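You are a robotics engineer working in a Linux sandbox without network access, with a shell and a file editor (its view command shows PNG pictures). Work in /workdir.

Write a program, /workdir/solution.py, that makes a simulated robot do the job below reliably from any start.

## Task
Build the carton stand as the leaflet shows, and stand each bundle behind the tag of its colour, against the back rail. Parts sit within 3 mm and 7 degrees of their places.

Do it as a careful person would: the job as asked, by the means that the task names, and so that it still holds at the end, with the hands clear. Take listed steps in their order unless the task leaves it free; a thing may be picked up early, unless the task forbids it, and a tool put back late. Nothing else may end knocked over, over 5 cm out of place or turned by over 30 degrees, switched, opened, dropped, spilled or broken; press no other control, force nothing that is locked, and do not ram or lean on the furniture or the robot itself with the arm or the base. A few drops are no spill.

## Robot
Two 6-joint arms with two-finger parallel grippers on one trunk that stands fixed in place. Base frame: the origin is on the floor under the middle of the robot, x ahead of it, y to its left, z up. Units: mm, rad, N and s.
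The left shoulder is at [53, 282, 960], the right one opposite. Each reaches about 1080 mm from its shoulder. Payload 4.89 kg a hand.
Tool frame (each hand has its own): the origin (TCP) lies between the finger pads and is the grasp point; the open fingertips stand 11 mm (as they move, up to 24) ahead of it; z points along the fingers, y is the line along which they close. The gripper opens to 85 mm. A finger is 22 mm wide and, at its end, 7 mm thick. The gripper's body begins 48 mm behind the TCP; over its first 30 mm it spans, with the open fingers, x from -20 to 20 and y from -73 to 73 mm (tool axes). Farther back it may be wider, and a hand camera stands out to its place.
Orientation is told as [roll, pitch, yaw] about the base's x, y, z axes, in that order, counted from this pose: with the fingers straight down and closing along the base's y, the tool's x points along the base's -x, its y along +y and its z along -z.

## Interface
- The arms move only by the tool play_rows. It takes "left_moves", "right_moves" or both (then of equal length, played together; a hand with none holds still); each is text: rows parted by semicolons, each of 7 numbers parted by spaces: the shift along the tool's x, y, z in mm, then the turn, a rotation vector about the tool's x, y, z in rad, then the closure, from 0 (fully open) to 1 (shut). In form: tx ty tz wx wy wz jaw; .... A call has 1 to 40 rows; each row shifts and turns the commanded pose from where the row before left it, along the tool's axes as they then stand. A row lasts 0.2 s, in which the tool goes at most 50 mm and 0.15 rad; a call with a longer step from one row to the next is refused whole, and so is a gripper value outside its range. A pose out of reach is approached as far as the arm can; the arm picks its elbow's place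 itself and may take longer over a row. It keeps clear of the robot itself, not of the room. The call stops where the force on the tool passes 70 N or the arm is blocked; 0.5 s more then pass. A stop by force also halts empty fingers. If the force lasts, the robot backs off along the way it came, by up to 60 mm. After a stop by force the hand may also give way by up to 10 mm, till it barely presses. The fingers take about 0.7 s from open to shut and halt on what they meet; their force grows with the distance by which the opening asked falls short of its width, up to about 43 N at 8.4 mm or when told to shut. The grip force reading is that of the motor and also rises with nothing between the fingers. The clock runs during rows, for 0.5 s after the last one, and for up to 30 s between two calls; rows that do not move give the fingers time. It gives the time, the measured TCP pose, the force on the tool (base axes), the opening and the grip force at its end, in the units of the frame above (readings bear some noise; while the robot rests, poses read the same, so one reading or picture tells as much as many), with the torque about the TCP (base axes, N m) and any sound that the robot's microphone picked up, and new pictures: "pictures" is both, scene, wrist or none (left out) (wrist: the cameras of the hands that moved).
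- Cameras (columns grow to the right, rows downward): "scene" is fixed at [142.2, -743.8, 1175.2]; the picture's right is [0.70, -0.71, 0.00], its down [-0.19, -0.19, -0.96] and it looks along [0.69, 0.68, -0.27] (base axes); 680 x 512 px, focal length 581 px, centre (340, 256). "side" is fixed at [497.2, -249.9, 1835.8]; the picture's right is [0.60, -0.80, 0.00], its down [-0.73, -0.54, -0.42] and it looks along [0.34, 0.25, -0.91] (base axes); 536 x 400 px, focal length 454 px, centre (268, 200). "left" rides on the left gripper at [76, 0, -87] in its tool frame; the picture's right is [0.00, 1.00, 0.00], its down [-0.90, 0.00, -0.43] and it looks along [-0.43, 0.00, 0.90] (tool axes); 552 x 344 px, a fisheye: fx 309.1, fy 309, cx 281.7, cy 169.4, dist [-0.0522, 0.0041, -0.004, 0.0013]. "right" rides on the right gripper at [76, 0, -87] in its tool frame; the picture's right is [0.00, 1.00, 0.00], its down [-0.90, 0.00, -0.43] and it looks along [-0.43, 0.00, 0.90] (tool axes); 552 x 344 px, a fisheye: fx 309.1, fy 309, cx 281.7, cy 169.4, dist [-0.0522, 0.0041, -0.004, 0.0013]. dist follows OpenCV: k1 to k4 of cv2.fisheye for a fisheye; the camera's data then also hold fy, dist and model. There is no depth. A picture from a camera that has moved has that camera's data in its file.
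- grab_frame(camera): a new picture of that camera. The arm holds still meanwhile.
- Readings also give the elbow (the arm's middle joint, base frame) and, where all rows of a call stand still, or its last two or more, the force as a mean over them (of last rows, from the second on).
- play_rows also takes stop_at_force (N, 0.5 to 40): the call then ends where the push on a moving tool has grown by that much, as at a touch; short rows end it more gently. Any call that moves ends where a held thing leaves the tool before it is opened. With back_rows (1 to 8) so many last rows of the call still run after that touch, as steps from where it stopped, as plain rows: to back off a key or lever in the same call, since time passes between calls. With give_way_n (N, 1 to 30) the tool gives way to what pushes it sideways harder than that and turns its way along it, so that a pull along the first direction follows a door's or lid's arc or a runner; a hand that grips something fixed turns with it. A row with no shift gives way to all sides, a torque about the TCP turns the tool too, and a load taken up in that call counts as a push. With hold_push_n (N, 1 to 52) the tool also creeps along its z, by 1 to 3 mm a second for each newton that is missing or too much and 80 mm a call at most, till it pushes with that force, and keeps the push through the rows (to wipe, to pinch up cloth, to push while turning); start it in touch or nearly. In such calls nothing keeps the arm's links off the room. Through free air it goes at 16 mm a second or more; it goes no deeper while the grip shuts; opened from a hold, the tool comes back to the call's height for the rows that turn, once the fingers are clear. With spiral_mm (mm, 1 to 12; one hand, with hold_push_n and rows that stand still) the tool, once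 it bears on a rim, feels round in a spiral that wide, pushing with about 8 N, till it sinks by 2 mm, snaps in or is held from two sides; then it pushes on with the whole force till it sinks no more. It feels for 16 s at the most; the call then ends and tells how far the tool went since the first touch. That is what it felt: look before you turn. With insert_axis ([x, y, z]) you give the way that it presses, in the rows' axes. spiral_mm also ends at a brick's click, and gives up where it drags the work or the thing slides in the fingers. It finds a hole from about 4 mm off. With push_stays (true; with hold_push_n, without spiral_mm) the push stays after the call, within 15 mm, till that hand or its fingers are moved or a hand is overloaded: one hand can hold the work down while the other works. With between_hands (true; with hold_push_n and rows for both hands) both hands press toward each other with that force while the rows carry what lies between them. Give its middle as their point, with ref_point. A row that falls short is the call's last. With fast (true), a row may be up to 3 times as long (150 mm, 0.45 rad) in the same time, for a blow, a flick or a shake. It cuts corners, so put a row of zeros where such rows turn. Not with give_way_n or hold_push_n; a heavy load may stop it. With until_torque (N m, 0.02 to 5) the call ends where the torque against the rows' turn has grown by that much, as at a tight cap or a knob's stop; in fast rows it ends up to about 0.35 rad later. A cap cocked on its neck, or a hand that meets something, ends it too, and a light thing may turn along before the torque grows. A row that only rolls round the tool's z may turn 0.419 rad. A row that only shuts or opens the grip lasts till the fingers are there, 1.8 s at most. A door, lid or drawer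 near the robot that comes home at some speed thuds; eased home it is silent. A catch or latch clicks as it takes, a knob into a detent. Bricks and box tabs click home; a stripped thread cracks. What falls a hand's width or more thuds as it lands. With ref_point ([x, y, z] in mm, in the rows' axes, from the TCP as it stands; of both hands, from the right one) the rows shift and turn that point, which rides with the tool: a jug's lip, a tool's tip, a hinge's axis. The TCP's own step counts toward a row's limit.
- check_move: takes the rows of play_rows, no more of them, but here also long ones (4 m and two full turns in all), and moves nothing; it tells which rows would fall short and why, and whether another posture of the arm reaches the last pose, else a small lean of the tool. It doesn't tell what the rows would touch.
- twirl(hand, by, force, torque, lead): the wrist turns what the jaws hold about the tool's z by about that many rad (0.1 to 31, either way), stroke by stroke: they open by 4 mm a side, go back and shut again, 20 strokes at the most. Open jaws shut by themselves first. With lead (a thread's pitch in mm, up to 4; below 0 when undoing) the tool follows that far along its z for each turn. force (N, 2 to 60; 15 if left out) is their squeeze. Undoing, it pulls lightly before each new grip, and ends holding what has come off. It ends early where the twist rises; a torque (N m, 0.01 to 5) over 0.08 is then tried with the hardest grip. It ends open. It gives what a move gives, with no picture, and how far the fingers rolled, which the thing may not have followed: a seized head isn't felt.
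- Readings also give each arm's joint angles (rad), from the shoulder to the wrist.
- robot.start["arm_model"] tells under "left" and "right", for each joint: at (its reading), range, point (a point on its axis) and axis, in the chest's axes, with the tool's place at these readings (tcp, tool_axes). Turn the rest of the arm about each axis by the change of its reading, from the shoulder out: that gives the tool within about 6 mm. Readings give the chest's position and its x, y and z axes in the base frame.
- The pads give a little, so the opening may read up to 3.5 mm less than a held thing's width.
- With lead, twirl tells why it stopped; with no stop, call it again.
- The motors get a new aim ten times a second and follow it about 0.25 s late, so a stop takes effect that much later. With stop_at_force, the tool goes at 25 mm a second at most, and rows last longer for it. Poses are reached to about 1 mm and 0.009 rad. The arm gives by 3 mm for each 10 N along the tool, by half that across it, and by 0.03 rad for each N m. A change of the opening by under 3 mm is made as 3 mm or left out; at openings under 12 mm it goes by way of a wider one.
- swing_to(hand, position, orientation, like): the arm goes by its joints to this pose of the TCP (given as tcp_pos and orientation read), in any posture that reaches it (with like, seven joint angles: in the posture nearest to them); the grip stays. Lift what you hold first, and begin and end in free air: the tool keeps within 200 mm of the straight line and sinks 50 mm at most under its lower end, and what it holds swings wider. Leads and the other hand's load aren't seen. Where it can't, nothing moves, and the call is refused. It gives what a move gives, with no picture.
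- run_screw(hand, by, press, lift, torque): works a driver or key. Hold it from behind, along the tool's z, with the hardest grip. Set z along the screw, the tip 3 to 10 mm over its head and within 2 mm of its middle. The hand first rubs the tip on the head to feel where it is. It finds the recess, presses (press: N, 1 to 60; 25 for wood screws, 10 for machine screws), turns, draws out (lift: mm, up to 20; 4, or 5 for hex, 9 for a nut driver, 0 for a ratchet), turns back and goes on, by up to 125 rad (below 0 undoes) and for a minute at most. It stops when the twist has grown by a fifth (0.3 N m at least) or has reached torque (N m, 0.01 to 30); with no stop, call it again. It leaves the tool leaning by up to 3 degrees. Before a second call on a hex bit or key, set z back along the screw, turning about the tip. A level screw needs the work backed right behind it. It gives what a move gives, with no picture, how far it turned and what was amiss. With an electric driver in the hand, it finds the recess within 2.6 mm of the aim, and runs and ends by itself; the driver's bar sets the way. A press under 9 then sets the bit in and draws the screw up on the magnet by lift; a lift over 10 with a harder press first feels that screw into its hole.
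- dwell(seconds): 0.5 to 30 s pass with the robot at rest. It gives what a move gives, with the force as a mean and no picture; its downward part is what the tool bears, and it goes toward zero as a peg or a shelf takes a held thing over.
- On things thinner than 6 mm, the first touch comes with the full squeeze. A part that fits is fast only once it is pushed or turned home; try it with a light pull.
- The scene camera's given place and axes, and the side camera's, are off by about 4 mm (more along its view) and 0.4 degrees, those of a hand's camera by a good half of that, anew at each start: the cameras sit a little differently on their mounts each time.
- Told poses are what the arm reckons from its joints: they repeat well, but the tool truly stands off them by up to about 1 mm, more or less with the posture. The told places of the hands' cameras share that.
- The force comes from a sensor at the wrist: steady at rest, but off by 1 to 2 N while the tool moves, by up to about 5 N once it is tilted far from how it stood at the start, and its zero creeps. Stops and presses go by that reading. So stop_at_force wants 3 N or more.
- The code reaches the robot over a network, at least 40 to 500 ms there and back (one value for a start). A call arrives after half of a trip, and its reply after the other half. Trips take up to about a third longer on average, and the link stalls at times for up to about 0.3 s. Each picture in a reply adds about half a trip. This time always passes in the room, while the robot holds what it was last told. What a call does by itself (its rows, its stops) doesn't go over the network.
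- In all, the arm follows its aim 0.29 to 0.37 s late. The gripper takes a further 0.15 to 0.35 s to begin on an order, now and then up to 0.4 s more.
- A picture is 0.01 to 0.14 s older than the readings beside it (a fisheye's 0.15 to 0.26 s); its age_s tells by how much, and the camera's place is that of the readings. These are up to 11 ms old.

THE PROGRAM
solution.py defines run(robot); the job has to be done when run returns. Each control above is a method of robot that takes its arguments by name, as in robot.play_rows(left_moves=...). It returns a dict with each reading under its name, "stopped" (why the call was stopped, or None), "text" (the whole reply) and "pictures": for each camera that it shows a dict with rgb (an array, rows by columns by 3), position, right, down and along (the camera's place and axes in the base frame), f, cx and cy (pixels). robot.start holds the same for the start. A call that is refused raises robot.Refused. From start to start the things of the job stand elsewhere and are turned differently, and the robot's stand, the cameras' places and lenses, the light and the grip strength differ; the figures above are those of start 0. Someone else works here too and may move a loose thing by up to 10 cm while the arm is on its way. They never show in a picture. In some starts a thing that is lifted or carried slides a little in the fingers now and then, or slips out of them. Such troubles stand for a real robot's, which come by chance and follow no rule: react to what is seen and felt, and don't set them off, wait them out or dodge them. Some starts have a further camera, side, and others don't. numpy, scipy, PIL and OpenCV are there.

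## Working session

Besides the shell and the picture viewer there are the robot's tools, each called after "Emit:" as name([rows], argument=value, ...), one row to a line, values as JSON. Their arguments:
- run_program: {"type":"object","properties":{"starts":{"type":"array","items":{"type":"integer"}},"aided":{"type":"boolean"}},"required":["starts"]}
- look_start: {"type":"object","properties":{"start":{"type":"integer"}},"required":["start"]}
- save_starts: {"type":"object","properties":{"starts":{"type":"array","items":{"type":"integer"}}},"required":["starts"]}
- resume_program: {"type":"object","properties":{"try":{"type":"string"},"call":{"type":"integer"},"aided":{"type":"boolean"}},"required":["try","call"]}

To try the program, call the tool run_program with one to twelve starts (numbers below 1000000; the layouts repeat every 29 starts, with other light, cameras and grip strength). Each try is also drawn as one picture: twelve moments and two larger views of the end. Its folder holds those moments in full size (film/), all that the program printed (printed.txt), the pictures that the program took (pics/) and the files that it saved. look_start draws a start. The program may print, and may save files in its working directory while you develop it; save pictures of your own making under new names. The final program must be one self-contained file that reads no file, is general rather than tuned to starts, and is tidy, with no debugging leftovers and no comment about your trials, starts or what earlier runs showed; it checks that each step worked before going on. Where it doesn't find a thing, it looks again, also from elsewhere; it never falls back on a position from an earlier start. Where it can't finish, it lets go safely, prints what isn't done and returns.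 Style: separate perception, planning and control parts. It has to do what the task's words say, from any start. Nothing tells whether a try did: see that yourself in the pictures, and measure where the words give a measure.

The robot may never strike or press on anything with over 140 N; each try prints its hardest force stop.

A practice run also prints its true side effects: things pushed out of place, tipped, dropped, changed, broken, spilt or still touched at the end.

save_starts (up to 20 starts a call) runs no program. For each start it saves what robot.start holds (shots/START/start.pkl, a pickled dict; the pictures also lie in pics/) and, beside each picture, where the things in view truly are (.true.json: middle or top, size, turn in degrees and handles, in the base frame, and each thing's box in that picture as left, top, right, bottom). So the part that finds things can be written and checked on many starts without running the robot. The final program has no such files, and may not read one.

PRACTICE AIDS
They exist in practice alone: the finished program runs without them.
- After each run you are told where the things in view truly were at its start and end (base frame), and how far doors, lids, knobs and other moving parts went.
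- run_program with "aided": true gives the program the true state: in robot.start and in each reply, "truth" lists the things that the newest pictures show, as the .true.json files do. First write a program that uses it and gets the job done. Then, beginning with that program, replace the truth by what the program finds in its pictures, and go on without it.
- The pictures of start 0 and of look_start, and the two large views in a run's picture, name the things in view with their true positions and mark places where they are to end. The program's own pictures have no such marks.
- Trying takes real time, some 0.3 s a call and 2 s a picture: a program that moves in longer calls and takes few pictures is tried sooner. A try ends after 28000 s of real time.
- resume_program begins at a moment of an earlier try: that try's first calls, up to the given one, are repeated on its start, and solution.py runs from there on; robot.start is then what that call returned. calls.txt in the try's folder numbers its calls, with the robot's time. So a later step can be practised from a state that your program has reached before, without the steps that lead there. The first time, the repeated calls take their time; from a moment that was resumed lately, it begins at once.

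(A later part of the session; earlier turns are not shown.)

```bash
cd /workdir && grep -v "fit base yellow \[2\]" runs/008_start0/printed.txt | cut -c1-250 | tail -62; cd dev; python replay.py 008 30 34 35 39 40 52 53 57 60; cat /tmp/f1.txt
```

```text
[ 14    38s]    play right 29  at [ 839.4 -350.3 1002.9] err [ 0.77 -0.21 -0.17  0.   -0.01  0.11] F [ 0.2  0.5 -0.1] gap 85.3 0.0  
[ 16    42s]    play left 13  at [769.3 -80.1 993.4] err [-0.31 -0.01  0.17 -0.2   0.09  0.11] F [-0.2  0.1 -0.1] gap 85.3 0.1  
[ 18    47s]    play left 17  at [771.5 -81.8 994.5] err [-0.09  0.57  0.13  0.11 -0.2  -0.22] F [-0.2  0.1  0.1] gap 85.3 0.0  
[ 20    51s]    play left 17  at [717.4 -80.2 953.4] err [-0.37 -0.11  0.7  -0.16  0.02  0.12] F [-0.2  0.3  0.8] gap 85.3 0.0  
[ 22    56s]    play left 17  at [771.6 -77.9 993.9] err [ 0.01 -0.09 -0.47 -0.06 -0.19 -0.01] F [-0.4  0.2  0.2] gap 85.3 0.0  
[ 24    61s]    play left 17  at [773.5 -79.8 995.3] err [-0.07  0.29 -0.21  0.1   0.09 -0.03] F [-0.9  0.   0.2] gap 85.3 0.0  
[ 26    68s]    play left 33  at [ 838.7  190.3 1002.7] err [ 0.07  0.39 -0.37 -0.22 -0.07 -0.17] F [-0.4 -0.4  0.4] gap 85.3 0.1  
[ 27    68s]    fit base yellow [4, 6, 8, 10, 13, 15, 17, 19, 21, 23, 25, 27] sup 0.99 n 2837 moved [ 1.01 -1.77  5.1   0.02 -0.02 -0.27] sd [0.35 0.23 0.68 0.06 0.06 0.09]
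[ 27    68s] mounts {'left': array([-0.03,  0.81,  0.75, -0.1 ,  0.04,  0.08]), 'right': array([-0.2 ,  1.07, -3.27, -0.38, -0.17,  0.2 ])}
[ 28    79s]    play left 8  at [816.8 140.1 963.2] err [ 0.68 -0.4  -0.02  0.13 -0.02 -0.03] F [-1.1 -0.1  0.1] gap 85.3 0.0  
[ 30    82s]    play right 8  at [ 816.5 -303.8  962.8] err [ 0.38  0.42 -0.42  0.12 -0.29 -0.05] F [0.6 0.7 0.3] gap 85.3 0.0  
[ 31    82s] PART base [898.64 -81.86 781.16   0.    -0.     1.95]
[ 31    82s] PART hoop 1 [912.6   98.77 762.96  -0.    -0.     1.84]
[ 31    82s] PART hoop 2 [909.36 188.79 762.96  -0.     0.     1.89]
[ 31    82s] PART hoop 3 [907.81 233.71 762.96  -0.     0.     1.94]
[ 31    82s] PART hoop 4 [911.   143.8  762.96  -0.     0.     1.84]
[ 31    82s] PART hoop 5 [906.34 278.81 762.96  -0.     0.     1.92]
[ 31    82s] PART back rail [733.74 -87.56 759.16  -0.     0.     1.95]
[ 31    82s] PART green tag [780.68 151.99 763.16  -0.     0.     0.97]
[ 31    82s] PART blue tag [ 993.82 -459.12  763.16    0.     -0.     77.03]
[ 31    82s] PART orange tag [782.96  87.55 763.16  -0.    -0.     1.4 ]
[ 31    82s] PART red tag [778.22 216.1  763.16  -0.     0.     1.68]
[ 31    82s] PART green bundle [ 896.46 -322.88  759.16    0.     -0.      1.88]
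[ 31    82s] PART blue bundle [ 900.54 -454.55  759.16    0.      0.      1.82]
[ 31    82s] PART orange bundle [ 894.54 -256.95  759.16    0.     -0.      1.93]
[ 31    82s] PART red bundle [ 899.18 -389.1   759.16   -0.     -0.      1.92]
[ 31    82s] PLAN hoop 1        right cost  5.6 site [ 0.  0. 83.] w 6 tilt 30 roll   22/   5 str 793/679 room 9.2/4.3 open 24/17 lean 0 cpu 11
[ 32    87s]    play left 13  at [ 499.1  335.  1039.5] err [-0.9  -1.    0.34 -0.   -0.    0.17] F [-0.6 -0.9  1.2] gap 85.3 0.1  
[ 33    91s]    play right 14  at [879.9  97.8 900.9] err [-1.09  0.04  0.17  0.   -0.02 -0.12] F [ 0.1  0.5 -0.3] gap 85.3 0.1  
[ 34    93s]    play right 3  at [879.9  97.9 900.8] err [-0.65  0.13  0.    0.1  -0.01 -0.01] F [ 0.1  0.4 -0.1] gap 24.0 0.1  
[ 35    93s]    fit hoop dark [35] sup 0.83 n 86 moved [-3.01 -0.09  0.11 -0.07 -0.02 -0.04] sd [2.98 0.7  0.96 0.21 0.34 0.18]
[ 36    97s]    play right 13 {'stop_at_force': 6} at [903.   99.1 857.7] err [ 0.03  0.63  0.27  0.1  -0.02 -0.14] F [-0.6  1.   0.8] gap 24.0 0.0  
[ 37    99s]    play right 3  at [902.9  99.1 857.7] err [-0.07  0.63  0.27  0.1  -0.02 -0.14] F [-0.2  1.1  0.9] gap 5.9 41.6  
[ 38   101s]    play right 8  at [902.8  99.  887.2] err [-0.17  0.53 -0.23  0.1  -0.02 -0.14] F [-0.3  0.8 -0.6] gap 5.9 41.8  
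[ 39   105s]    play right 13  at [ 920.4 -185.1  884.6] err [-0.13  0.08 -1.03  0.   -0.02  0.17] F [ 0.4  1.1 -0.2] gap 5.9 41.7  
[ 41   105s]    fit base yellow [40, 41] sup 1.00 n 162 moved [-0.73  0.31  0.09  0.01  0.12  0.03] sd [0.59 0.6  0.51 0.12 0.13 0.11]
[ 41   105s]    fit hoop dark [40, 41] sup 0.84 n 67 moved [ 0.58 -0.48  3.2  -0.13  0.31 -1.62] sd [1.65 0.62 1.93 0.16 2.44 0.19]
[ 42   108s]    play right 4 {'stop_at_force': 8} at [ 919.5 -183.8  879.5] err [ 0.59  0.38 -0.1  -0.15  0.19 -0.07] F [-0.1  0.8  0. ] gap 5.9 41.4  
[ 43   110s]    play right 15 {'stop_at_force': 8} at [ 919.1 -183.5  875.4] err [ 0.19  0.68 23.72 -0.22 -0.22 -0.13] F [0.5 1.2 0.8] gap 5.9 41.9 stopped in row 7 (right hand): the force on the tool changed by as much as was asked; the commanded po
[ 44   111s]    play right 3  at [ 918.6 -184.6  881.8] err [-0.31 -0.42 -0.88  0.24  0.44  0.16] F [ 0.1  0.6 -0.3] gap 5.9 41.6  
[ 46   111s]    fit base yellow [45, 46] sup 1.00 n 154 moved [-0.15  0.04  0.22  0.01  0.11  0.01] sd [0.59 0.61 0.51 0.12 0.14 0.12]
[ 46   111s]    fit hoop dark [45, 46] sup 0.85 n 68 moved [-5.22 -0.15 -2.78 -0.16  2.81  0.06] sd [1.49 0.62 1.83 0.19 2.37 0.17]
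[ 47   114s]    play right 5 {'stop_at_force': 8} at [ 919.6 -184.7  877.1] err [ 0.06 -0.43  0.3   0.41  0.46  0.22] F [-0.1  0.8  0.8] gap 5.9 41.2  
[ 48   115s]    play right 13 {'stop_at_force': 8} at [ 920.  -184.7  876.3] err [ 0.46 -0.43 21.86  0.41  0.46  0.22] F [0.2 0.8 0.6] gap 5.9 41.2 stopped in row 5 (right hand): the force on the tool changed by as much as was asked; the commanded po
[ 49   126s]    play right 3 {'hold_push_n': 10, 'spiral_mm': 4, 'insert_axis': [0.5371039212546371, -0.011808839360359896, 0.8434334171028878]} at [ 917.6 -188.   854.4] err [ -2.4   -3.3  -21.9    0.61  -0.89  -1.63] F [0.4 0.7 2. ] gap 5.9 41.4 st
[ 50   128s]    play right 3  at [ 917.6 -187.9  854.4] err [0.  0.1 0.  0.  0.  0. ] F [0.2 0.8 0.6] gap 16.7 0.0  
[ 51   131s]    play right 8  at [ 893.  -188.6  897.3] err [ 0.39  0.25 -0.4   0.    0.    0.  ] F [0.1 0.3 0. ] gap 16.7 0.1  
[ 53   131s]    fit base yellow [52, 53] sup 1.00 n 168 moved [ 0.18 -0.23  0.23  0.03  0.08 -0.07] sd [0.61 0.61 0.51 0.12 0.13 0.13]
[ 53   131s]    fit hoop dark [52, 53] sup 0.97 n 80 moved [-0.58  0.12  2.38  2.49 -0.68  0.07] sd [3.06 0.67 2.26 0.25 3.03 0.19]
[ 53   131s] SEAT hoop 1 [-0.6   0.4   2.24  2.43 -0.84  0.14] base [897.94 -81.74 781.16   0.     0.     1.92]
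[ 53   131s] PLAN hoop 1        right cost  5.4 site [ 0.  0. 83.] w 6 tilt 21 roll    5/  18 str 706/789 room 3.7/9.2 open 13/24 lean 0 cpu 13
[ 54   134s]    play right 5  at [ 901.9 -191.3  905.3] err [-0.4   0.04 -0.07 -0.18  0.08 -0.02] F [-0.1  0.4  0. ] gap 16.7 0.1  
[ 55   135s]    play right 3  at [ 901.9 -191.3  905.2] err [-0.24  0.02 -0.14 -0.11 -0.01 -0.01] F [-0.2  0.3 -0.2] gap 12.7 0.1  
[ 56   139s]    play left 16  at [904.4 164.  902. ] err [-0.14  0.44 -0.14  0.06 -0.05  0.12] F [-1.1 -1.5  0.1] gap 85.3 0.1  
[ 57   139s]    fit hoop dark [57] sup 0.84 n 82 moved [-8.5  -3.01 -0.3   0.63 -0.02 -0.17] sd [2.75 0.75 0.96 0.27 0.34 0.18]
[ 57   139s] PLAN hoop 1        right cost  4.2 site [ 0.  0. 83.] w 6 tilt 20 roll    5/  18 str 704/789 room 5.7/9.2 open 17/24 lean 0 cpu 13
[ 58   142s]    play right 5  at [ 896.4 -188.5  905.4] err [ 0.73 -0.31  0.01  0.11  0.01  0.16] F [-0.2 -0.2  0.1] gap 12.7 0.1  
[ 59   144s]    play right 3  at [ 896.  -188.1  905.2] err [ 0.04  0.21 -0.19  0.06  0.    0.1 ] F [ 0.3  0.1 -0.1] gap 16.7 0.0  
[ 60   144s]    fit hoop dark [60] sup 0.68 n 87 moved [-4.   -0.52  0.07 -0.04 -0.03 -0.52] sd [4.05 0.74 0.98 0.28 0.34 0.21]
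[ 60   144s] TROUBLE the hoop 1 is no longer where it was
Stopped: the hoop 1 is no longer where it was
[ 60   144s] END cpu 14
1 ok sim 529 calls 174 pics 83 parks 4 cpu 15
2 ok sim 527 calls 174 pics 83 parks 5 cpu 15
3 ok sim 536 calls 174 pics 83 parks 6 cpu 17
4 ok sim 517 calls 174 pics 83 parks 5 cpu 14
5 ok sim 550 calls 175 pics 83 parks 6 cpu 16
6 ok sim 530 calls 175 pics 83 parks 6 cpu 18
7 TROUBLE the right arm has no clear way after ['red bundle'] sim 421 calls 143 pics 69 parks 3 cpu 15
8 ok sim 524 calls 174 pics 83 parks 5 cpu 13
9 ok sim 549 calls 175 pics 83 parks 7 cpu 19
10 TROUBLE the right arm has no clear way after ['red bundle'] sim 426 calls 142 pics 69 parks 3 cpu 13
11 ok sim 538 calls 175 pics 83 parks 5 cpu 14
12 ok sim 535 calls 174 pics 83 parks 6 cpu 15
13 TROUBLE the left arm has no clear way after ['red tag'] sim 422 calls 132 pics 64 parks 3 cpu 12
14 TROUBLE the right arm has no clear way after ['red bundle'] sim 424 calls 142 pics 69 parks 3 cpu 13
15 TROUBLE the right arm has no clear way after ['red bundle'] sim 427 calls 142 pics 69 parks 3 cpu 12
16 ok sim 528 calls 175 pics 83 parks 7 cpu 15
17 ok sim 508 calls 174 pics 83 parks 3 cpu 13
18 ok sim 537 calls 174 pics 83 parks 6 cpu 14Traceback (most recent call last):
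  File "/workdir/dev/replay.py", line 29, in <module>
    r=Run(sys.argv[1]);ns=list(map(int,sys.argv[2:]));r.show(ns,2 if len(ns)<=4 else 3,1.5 if len(ns)<=4 else 1)
                                                      ~~~~~~^^^^^^^^^^^^^^^^^^^^^^^^^^^^^^^^^^^^^^^^^^^^^^^^^^^^
  File "/workdir/dev/replay.py", line 23, in show
    sc=s.scene(at or n);v=s.view(n)
  File "/workdir/dev/replay.py", line 6, in scene
    d=s.snaps[n];sc=Scene()
      ~~~~~~~^^^
KeyError: 30
```

```bash
cd /workdir; ls; wc -l src/*.py; cat dev/build.sh; cat src/a_geometry.py src/b_kit.py
```

```text
dev
pics
runs
shots
solution.py
src
start0
  147 src/a_geometry.py
  168 src/b_kit.py
  130 src/c_robot.py
  347 src/d_perception.py
  260 src/e_planning.py
   87 src/f_control.py
  221 src/g_job.py
 1360 total
#!/bin/bash
# build.sh [final]: concatenates src into solution.py (with dev hooks unless final)
cd /workdir; cat src/*.py > dev/main.py
if [ "$1" = final ]; then cp dev/main.py solution.py; else cat dev/main.py dev/hooks.py ${1:+dev/$1.py} > solution.py; fi
"""Builds the carton stand as its leaflet shows and stands the four bundles in it.

The parts of the program, in order:
  geometry    poses, boxes, the kit as the leaflet gives it, the arm and the hand
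  perception  finds the parts in the hand cameras' pictures and fits their shapes to the edges
  planning    chooses grasps, viewpoints and paths that are in reach and keep clear
  control     plays the planned motions on the robot
  job         takes the leaflet's steps in order and checks each one
Units are mm, rad and N. A pose is a 4 x 4 matrix in the robot's base frame.
"""
import itertools
from collections import namedtuple
from functools import lru_cache

import cv2
import numpy as np
from scipy.spatial.transform import Rotation

# ======================================================================================
# Geometry
# ======================================================================================

X, Y, Z = np.eye(3)
DEG = np.pi / 180
HANDS = ("left", "right")


def unit(v):
    return v / (np.linalg.norm(v, axis=-1, keepdims=True) + 1e-12)


def turn(rotvec):
    return cv2.Rodrigues(np.asarray(rotvec, float))[0]


def rotvec_of(rotation):
    return Rotation.from_matrix(rotation).as_rotvec()


def pose(position=(0, 0, 0), rotation=np.eye(3)):
    matrix = np.eye(4)
    matrix[:3, :3], matrix[:3, 3] = rotation, position
    return matrix


def inverse(a):
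    return pose(-a[:3, :3].T @ a[:3, 3], a[:3, :3].T)


def apply(a, points):
    return np.asarray(points, float) @ a[:3, :3].T + a[:3, 3]


def shifted(a, shift):
    return pose(a[:3, 3] + shift, a[:3, :3])


def nudged(a, twist):
    """The pose shifted by twist[:3] and turned about its own origin by twist[3:]."""
    return pose(a[:3, 3] + twist[:3], turn(twist[3:]) @ a[:3, :3])


def twist_between(a, b):
    return np.r_[b[:3, 3] - a[:3, 3], rotvec_of(b[:3, :3] @ a[:3, :3].T)]


def gap_between(a, b):
    """The distance and the angle between two poses."""
    twist = twist_between(a, b)
    return np.linalg.norm(twist[:3]), np.linalg.norm(twist[3:])


def between(a, b, share):
    return nudged(a, share * twist_between(a, b))


def frame(y_axis, z_axis):
    """The rotation with this z axis whose y axis lies nearest to the given one."""
    x_axis = unit(np.cross(y_axis, z_axis))
    return np.column_stack([x_axis, np.cross(unit(z_axis), x_axis), unit(z_axis)])


class Boxes:
    """A set of oriented boxes."""

    def __init__(self, centres=(), halves=(), axes=None):
        self.centres = np.array(centres, float).reshape(-1, 3)
        self.halves = np.array(halves, float).reshape(-1, 3)
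        self.axes = np.tile(np.eye(3), (len(self.centres), 1, 1)) if axes is None else axes

    @staticmethod
    def spanning(*spans):
        """Boxes along the axes, each given as (x0, x1, y0, y1, z0, z1)."""
        spans = np.array(spans, float).reshape(-1, 3, 2)
        return Boxes(spans.mean(2), abs(spans[..., 1] - spans[..., 0]) / 2)

    @staticmethod
    def bar(a, b, across, width, thickness):
        """One box from a to b, of this width along the direction across."""
        a, b = np.array(a, float), np.array(b, float)
        halves = [thickness / 2, width / 2, np.linalg.norm(b - a) / 2]
        return Boxes((a + b) / 2, halves, frame(across, b - a)[None])

    @staticmethod
    def joined(sets):
        sets = [Boxes(), *sets]
        return Boxes(*(np.concatenate([getattr(s, name) for s in sets]) for name in ("centres", "halves", "axes")))

    def at(self, where):
        return Boxes(apply(where, self.centres), self.halves, where[:3, :3] @ self.axes)

    def grown(self, by):
        return Boxes(self.centres, self.halves + by, self.axes)

    def only(self, keep):
        return Boxes(self.centres[keep], self.halves[keep], self.axes[keep])

    def corners(self):
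        signs = np.array(list(itertools.product((-1, 1), repeat=3)))
        return self.centres[:, None] + (signs * self.halves[:, None]) @ self.axes.transpose(0, 2, 1)

    def extents(self):
        return np.einsum("bij,bj->bi", abs(self.axes), self.halves)

    def hides(self, eye, points):
        """Which points have a box between them and the eye."""
        low, high = np.vstack([points, eye]).min(0), np.vstack([points, eye]).max(0)
        extents = self.extents()
        near = self.only(((self.centres + extents > low) & (self.centres - extents < high)).all(1))
        start = (eye - near.centres)[:, None] @ near.axes
        way = (points - eye) @ near.axes + 1e-9
        first, second = (-near.halves[:, None] - start) / way, (near.halves[:, None] - start) / way
        enter, leave = np.minimum(first, second).max(2), np.maximum(first, second).min(2)
        return ((enter < leave) & (enter < 1) & (leave > 0)).any(0)

    def distance_to(self, other, enough=25.0):
        """The least gap between these boxes and the other's along a separating axis; below 0 they overlap."""
        apart = abs(self.centres[:, None] - other.centres) - self.extents()[:, None] - other.extents()
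        i, j = np.nonzero(apart.max(2, initial=-np.inf) < enough)
        if not len(i):
            return enough
        a, b = self.axes[i].transpose(0, 2, 1), other.axes[j].transpose(0, 2, 1)
        crossed = np.cross(a[:, :, None], b[:, None]).reshape(-1, 9, 3)
        axes = unit(np.concatenate([a, b, crossed], 1) + 1e-6 * Z).transpose(0, 2, 1)
        gaps = (abs((other.centres[j] - self.centres[i])[:, None] @ axes)
                - self.halves[i, None] @ abs(a @ axes) - other.halves[j, None] @ abs(b @ axes))
        return min(enough, gaps.max(2).min())
# ---- The kit -------------------------------------------------------------------------
# Each part's origin is the middle of its foot, the base's the middle of its top. As built,
# x points from the tags to the back rail, y to the left and z up.

BASE_HALF, BASE_THICKNESS = 125.0, 22.0
HOLE_ROWS, HOLE_COLUMNS, HOLE_RADIUS, HOLE_DEPTH = (-20.0, 70.0), (104.0, 52.0, 0.0, -52.0, -104.0), 3.4, 20.0
SLOT_ROW, SLOT_HALF, SLOT_DEPTH = -106.0, (3.5, 17.5), 18.0
PIN_ROW, PIN_OFFSET, PIN_RADIUS, PIN_HEIGHT = 112.0, 80.0, 4.0, 18.0
HOOP_HALF_SPAN, HOOP_BAR, HOOP_BEND, WIRE_RADIUS = 45.0, 83.0, 14.0, 2.8
RAIL_SIZE, RAIL_HOLE_RADIUS = (18.0, 240.0, 28.0), 4.5
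TAG_SIZE = (6.0, 34.0, 50.0)
BUNDLE_THICKNESS, BAND_AT, BAND_WIDTH = 34.0, 0.28, 22.0
BAYS = {"green": 78.0, "blue": 26.0, "orange": -26.0, "red": -78.0}
BUNDLE_SIZES = {"green": (125.0, 100.0), "blue": (145.0, 110.0), "orange": (165.0, 122.0), "red": (185.0, 136.0)}
ENTRY_DEPTH = {"hoop": HOLE_DEPTH, "rail": PIN_HEIGHT, "tag": SLOT_DEPTH, "bundle": 0.0}
HOLDER_FLOOR = 4.0  # over the board: where hoops and tags stand in their holders
HOLDER_PIECES = {"hoop": (-65, 65, -25, 25, -HOLDER_FLOOR, 20), "tag": (-24, 24, -32, 32, -HOLDER_FLOOR, 14)}
BOARD_THICKNESS = 8.0
TALLEST = 160.0  # nothing of the kit stands higher over the board

FLAT, WIRE, TIP = range(3)


class Shape:
    """What a part looks like: boxes for its body, and points on the edges that a camera can see."""

    def __init__(self, kind, tint, boxes, symmetric=True):
        self.kind, self.tint, self.boxes, self.symmetric = kind, tint, boxes, symmetric
        self.faces, self.wires, self._samples = [], [], []

    def _edge(self, point, along, outward, normal=(0, 0, 0), beside=(0, 0, 0), form=FLAT, tint=None):
        self._samples.append((point, along, outward, normal, beside, form, tint or self.tint))

    def rectangle(self, centre, half_a, half_b, folds=(False, False), opening=False, tint=None, spacing=4.0):
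        """A face of the part's tint, or an opening in one; its normal is half_a x half_b.

        folds tells, for the sides at +-half_a and +-half_b, whether the tint goes on round the corner.
        """
        centre, normal = np.array(centre, float), unit(np.cross(half_a, half_b))
        corners = centre + np.array([half_a + half_b, half_a - half_b, -half_a - half_b, half_b - half_a])
        if not opening:
            self.faces.append((corners, normal))
        for out, along, fold in ((half_a, half_b, folds[0]), (half_b, half_a, folds[1])):
            count = max(2, round(2 * np.linalg.norm(along) / spacing))
            for side, step in itertools.product((1, -1), (np.arange(count) + 0.5) * 2 / count - 1):
                outward = side * unit(out)
                self._edge(centre + side * out + step * along, unit(along), -outward if opening else outward,
                           normal, outward * fold, tint=tint)

    def hole(self, centre, radius, normal=Z, tint=None):
        angles = np.arange(10) * 2 * np.pi / 10
        spokes = np.outer(np.cos(angles), X) + np.outer(np.sin(angles), Y)
        for spoke in spokes:
            self._edge(centre + radius * spoke, np.cross(normal, spoke), -spoke, normal, tint=tint)

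    def block(self, centre, half, open_along_x=False, spacing=4.0):
        """A box in the part's tint; without its two ends along x it is a band."""
        for axis, side in itertools.product(range(int(open_along_x), 3), (1, -1)):
            a, b = (axis + 1) % 3, (axis + 2) % 3
            folds = tuple(not (open_along_x and k == 0) for k in (a, b))
            self.rectangle(centre + side * half[axis] * np.eye(3)[axis], side * half[a] * np.eye(3)[a],
                           half[b] * np.eye(3)[b], folds, spacing=spacing)

    def wire(self, path, spacing=4.0):
        """A round wire along the path, with round ends."""
        for a, b in zip(path, path[1:]):
            self.wires.append(np.array([a, b]))
            count = max(1, round(np.linalg.norm(b - a) / spacing))
            for side, step in itertools.product((1, -1), (np.arange(count) + 0.5) / count):
                self._edge(a + step * (b - a), side * unit(b - a), (0, 0, 0), form=WIRE)
        for end, inner in ((path[0], path[1]), (path[-1], path[-2])):
            for _ in range(3):
                self._edge(end, (0, 0, 0), unit(end - inner), form=TIP)

    def finished(self):
        columns = [np.array(column) for column in zip(*self._samples)]
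        self.points, self.along, self.outward, self.normals, self.beside, self.forms, self.tints = columns
        corners = self.boxes.corners().reshape(-1, 3)
        self.middle = (corners.min(0) + corners.max(0)) / 2
        return self


def standing_box(size):
    return Boxes(Z * size[2] / 2, np.array(size) / 2)


def base_shape():
    pins = [(PIN_ROW - PIN_RADIUS, PIN_ROW + PIN_RADIUS, y - PIN_RADIUS, y + PIN_RADIUS, 0, PIN_HEIGHT)
            for y in (PIN_OFFSET, -PIN_OFFSET)]
    plate = (-BASE_HALF, BASE_HALF, -BASE_HALF, BASE_HALF, -BASE_THICKNESS, 0)
    shape = Shape("base", "yellow", Boxes.spanning(plate, *pins), symmetric=False)
    shape.rectangle((0, 0, 0), BASE_HALF * X, BASE_HALF * Y, spacing=12.0)
    for x, y in itertools.product(HOLE_ROWS, HOLE_COLUMNS):
        shape.hole(np.array([x, y, 0]), HOLE_RADIUS, tint="bright")
    for y in BAYS.values():
        shape.rectangle((SLOT_ROW, y, 0), SLOT_HALF[0] * X, SLOT_HALF[1] * Y, opening=True, tint="bright", spacing=5.0)
    return shape.finished()


def hoop_shape():
    bar, r = HOOP_BAR, WIRE_RADIUS
    half = [np.array([HOOP_HALF_SPAN, 0, 3.0])]
    for angle in np.linspace(0, np.pi / 2, 5):
        half.append(np.array([HOOP_HALF_SPAN - HOOP_BEND * (1 - np.cos(angle)), 0, bar - HOOP_BEND * (1 - np.sin(angle))]))
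    path = half + [point * [-1, 1, 1] for point in half[::-1]]
    outline = [path[0] - r * Z, path[1], path[5], path[6], path[10], path[11] - r * Z]
    shape = Shape("hoop", "dark", Boxes.joined(Boxes.bar(a, b, Y, 2 * r, 2 * r) for a, b in zip(outline, outline[1:])))
    shape.wire(path)
    return shape.finished()


def rail_shape():
    shape = Shape("rail", "grey", standing_box(RAIL_SIZE))
    shape.block(Z * RAIL_SIZE[2] / 2, np.array(RAIL_SIZE) / 2, spacing=6.0)
    for y, (z, normal) in itertools.product((PIN_OFFSET, -PIN_OFFSET), ((RAIL_SIZE[2], Z), (0, -Z))):
        shape.hole(np.array([0, y, z]), RAIL_HOLE_RADIUS, normal, tint="bright")
    return shape.finished()


def tag_shape(colour):
    shape = Shape("tag", colour, standing_box(TAG_SIZE), symmetric=False)
    shape.block(Z * TAG_SIZE[2] / 2, np.array(TAG_SIZE) / 2, spacing=2.5)
    return shape.finished()


def bundle_shape(colour):
    length, height = BUNDLE_SIZES[colour]
    shape = Shape("bundle", colour, standing_box((length, BUNDLE_THICKNESS, height)))
    for side in (1, -1):
        shape.block(np.array([side * BAND_AT * length, 0, height / 2]),
                    np.array([BAND_WIDTH, BUNDLE_THICKNESS, height]) / 2, open_along_x=True)
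    return shape.finished()


class Part:
    """One thing of the kit and where it was last seen."""

    def __init__(self, name, shape, places=()):
        self.name, self.shape, self.kind = name, shape, shape.kind
        self.places = places  # where the leaflet lets it go, in the base's frame
        self.pose = None
        self.level = None  # the height of what it rests on
        self.seat = None  # its pose in the base's frame, once it has been put there
        self.holder = Boxes()  # the piece of the holder that it stands or stood in

    def boxes(self):
        return self.shape.boxes.at(self.pose)

    def middle(self):
        return apply(self.pose, self.shape.middle)


def either_way(position):
    return [pose(position), pose(position, turn(np.pi * Z))]


def kit_parts():
    """The base, and the parts of each further step of the leaflet."""
    hole_pairs = [place for y in HOLE_COLUMNS for place in either_way((np.mean(HOLE_ROWS), y, -HOLE_DEPTH))]
    hoops = [Part(f"hoop {n + 1}", hoop_shape(), hole_pairs) for n in range(len(HOLE_COLUMNS))]
    rail = Part("back rail", rail_shape(), either_way((PIN_ROW, 0, 0)))
    tags = [Part(f"{colour} tag", tag_shape(colour), [pose((SLOT_ROW, y, -SLOT_DEPTH))]) for colour, y in BAYS.items()]
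    bundles = [Part(f"{colour} bundle", bundle_shape(colour),
                    either_way((PIN_ROW - (RAIL_SIZE[0] + BUNDLE_SIZES[colour][0]) / 2, y, 0)))
               for colour, y in BAYS.items()]
    return Part("base", base_shape()), hoops, rail, tags, bundles
```

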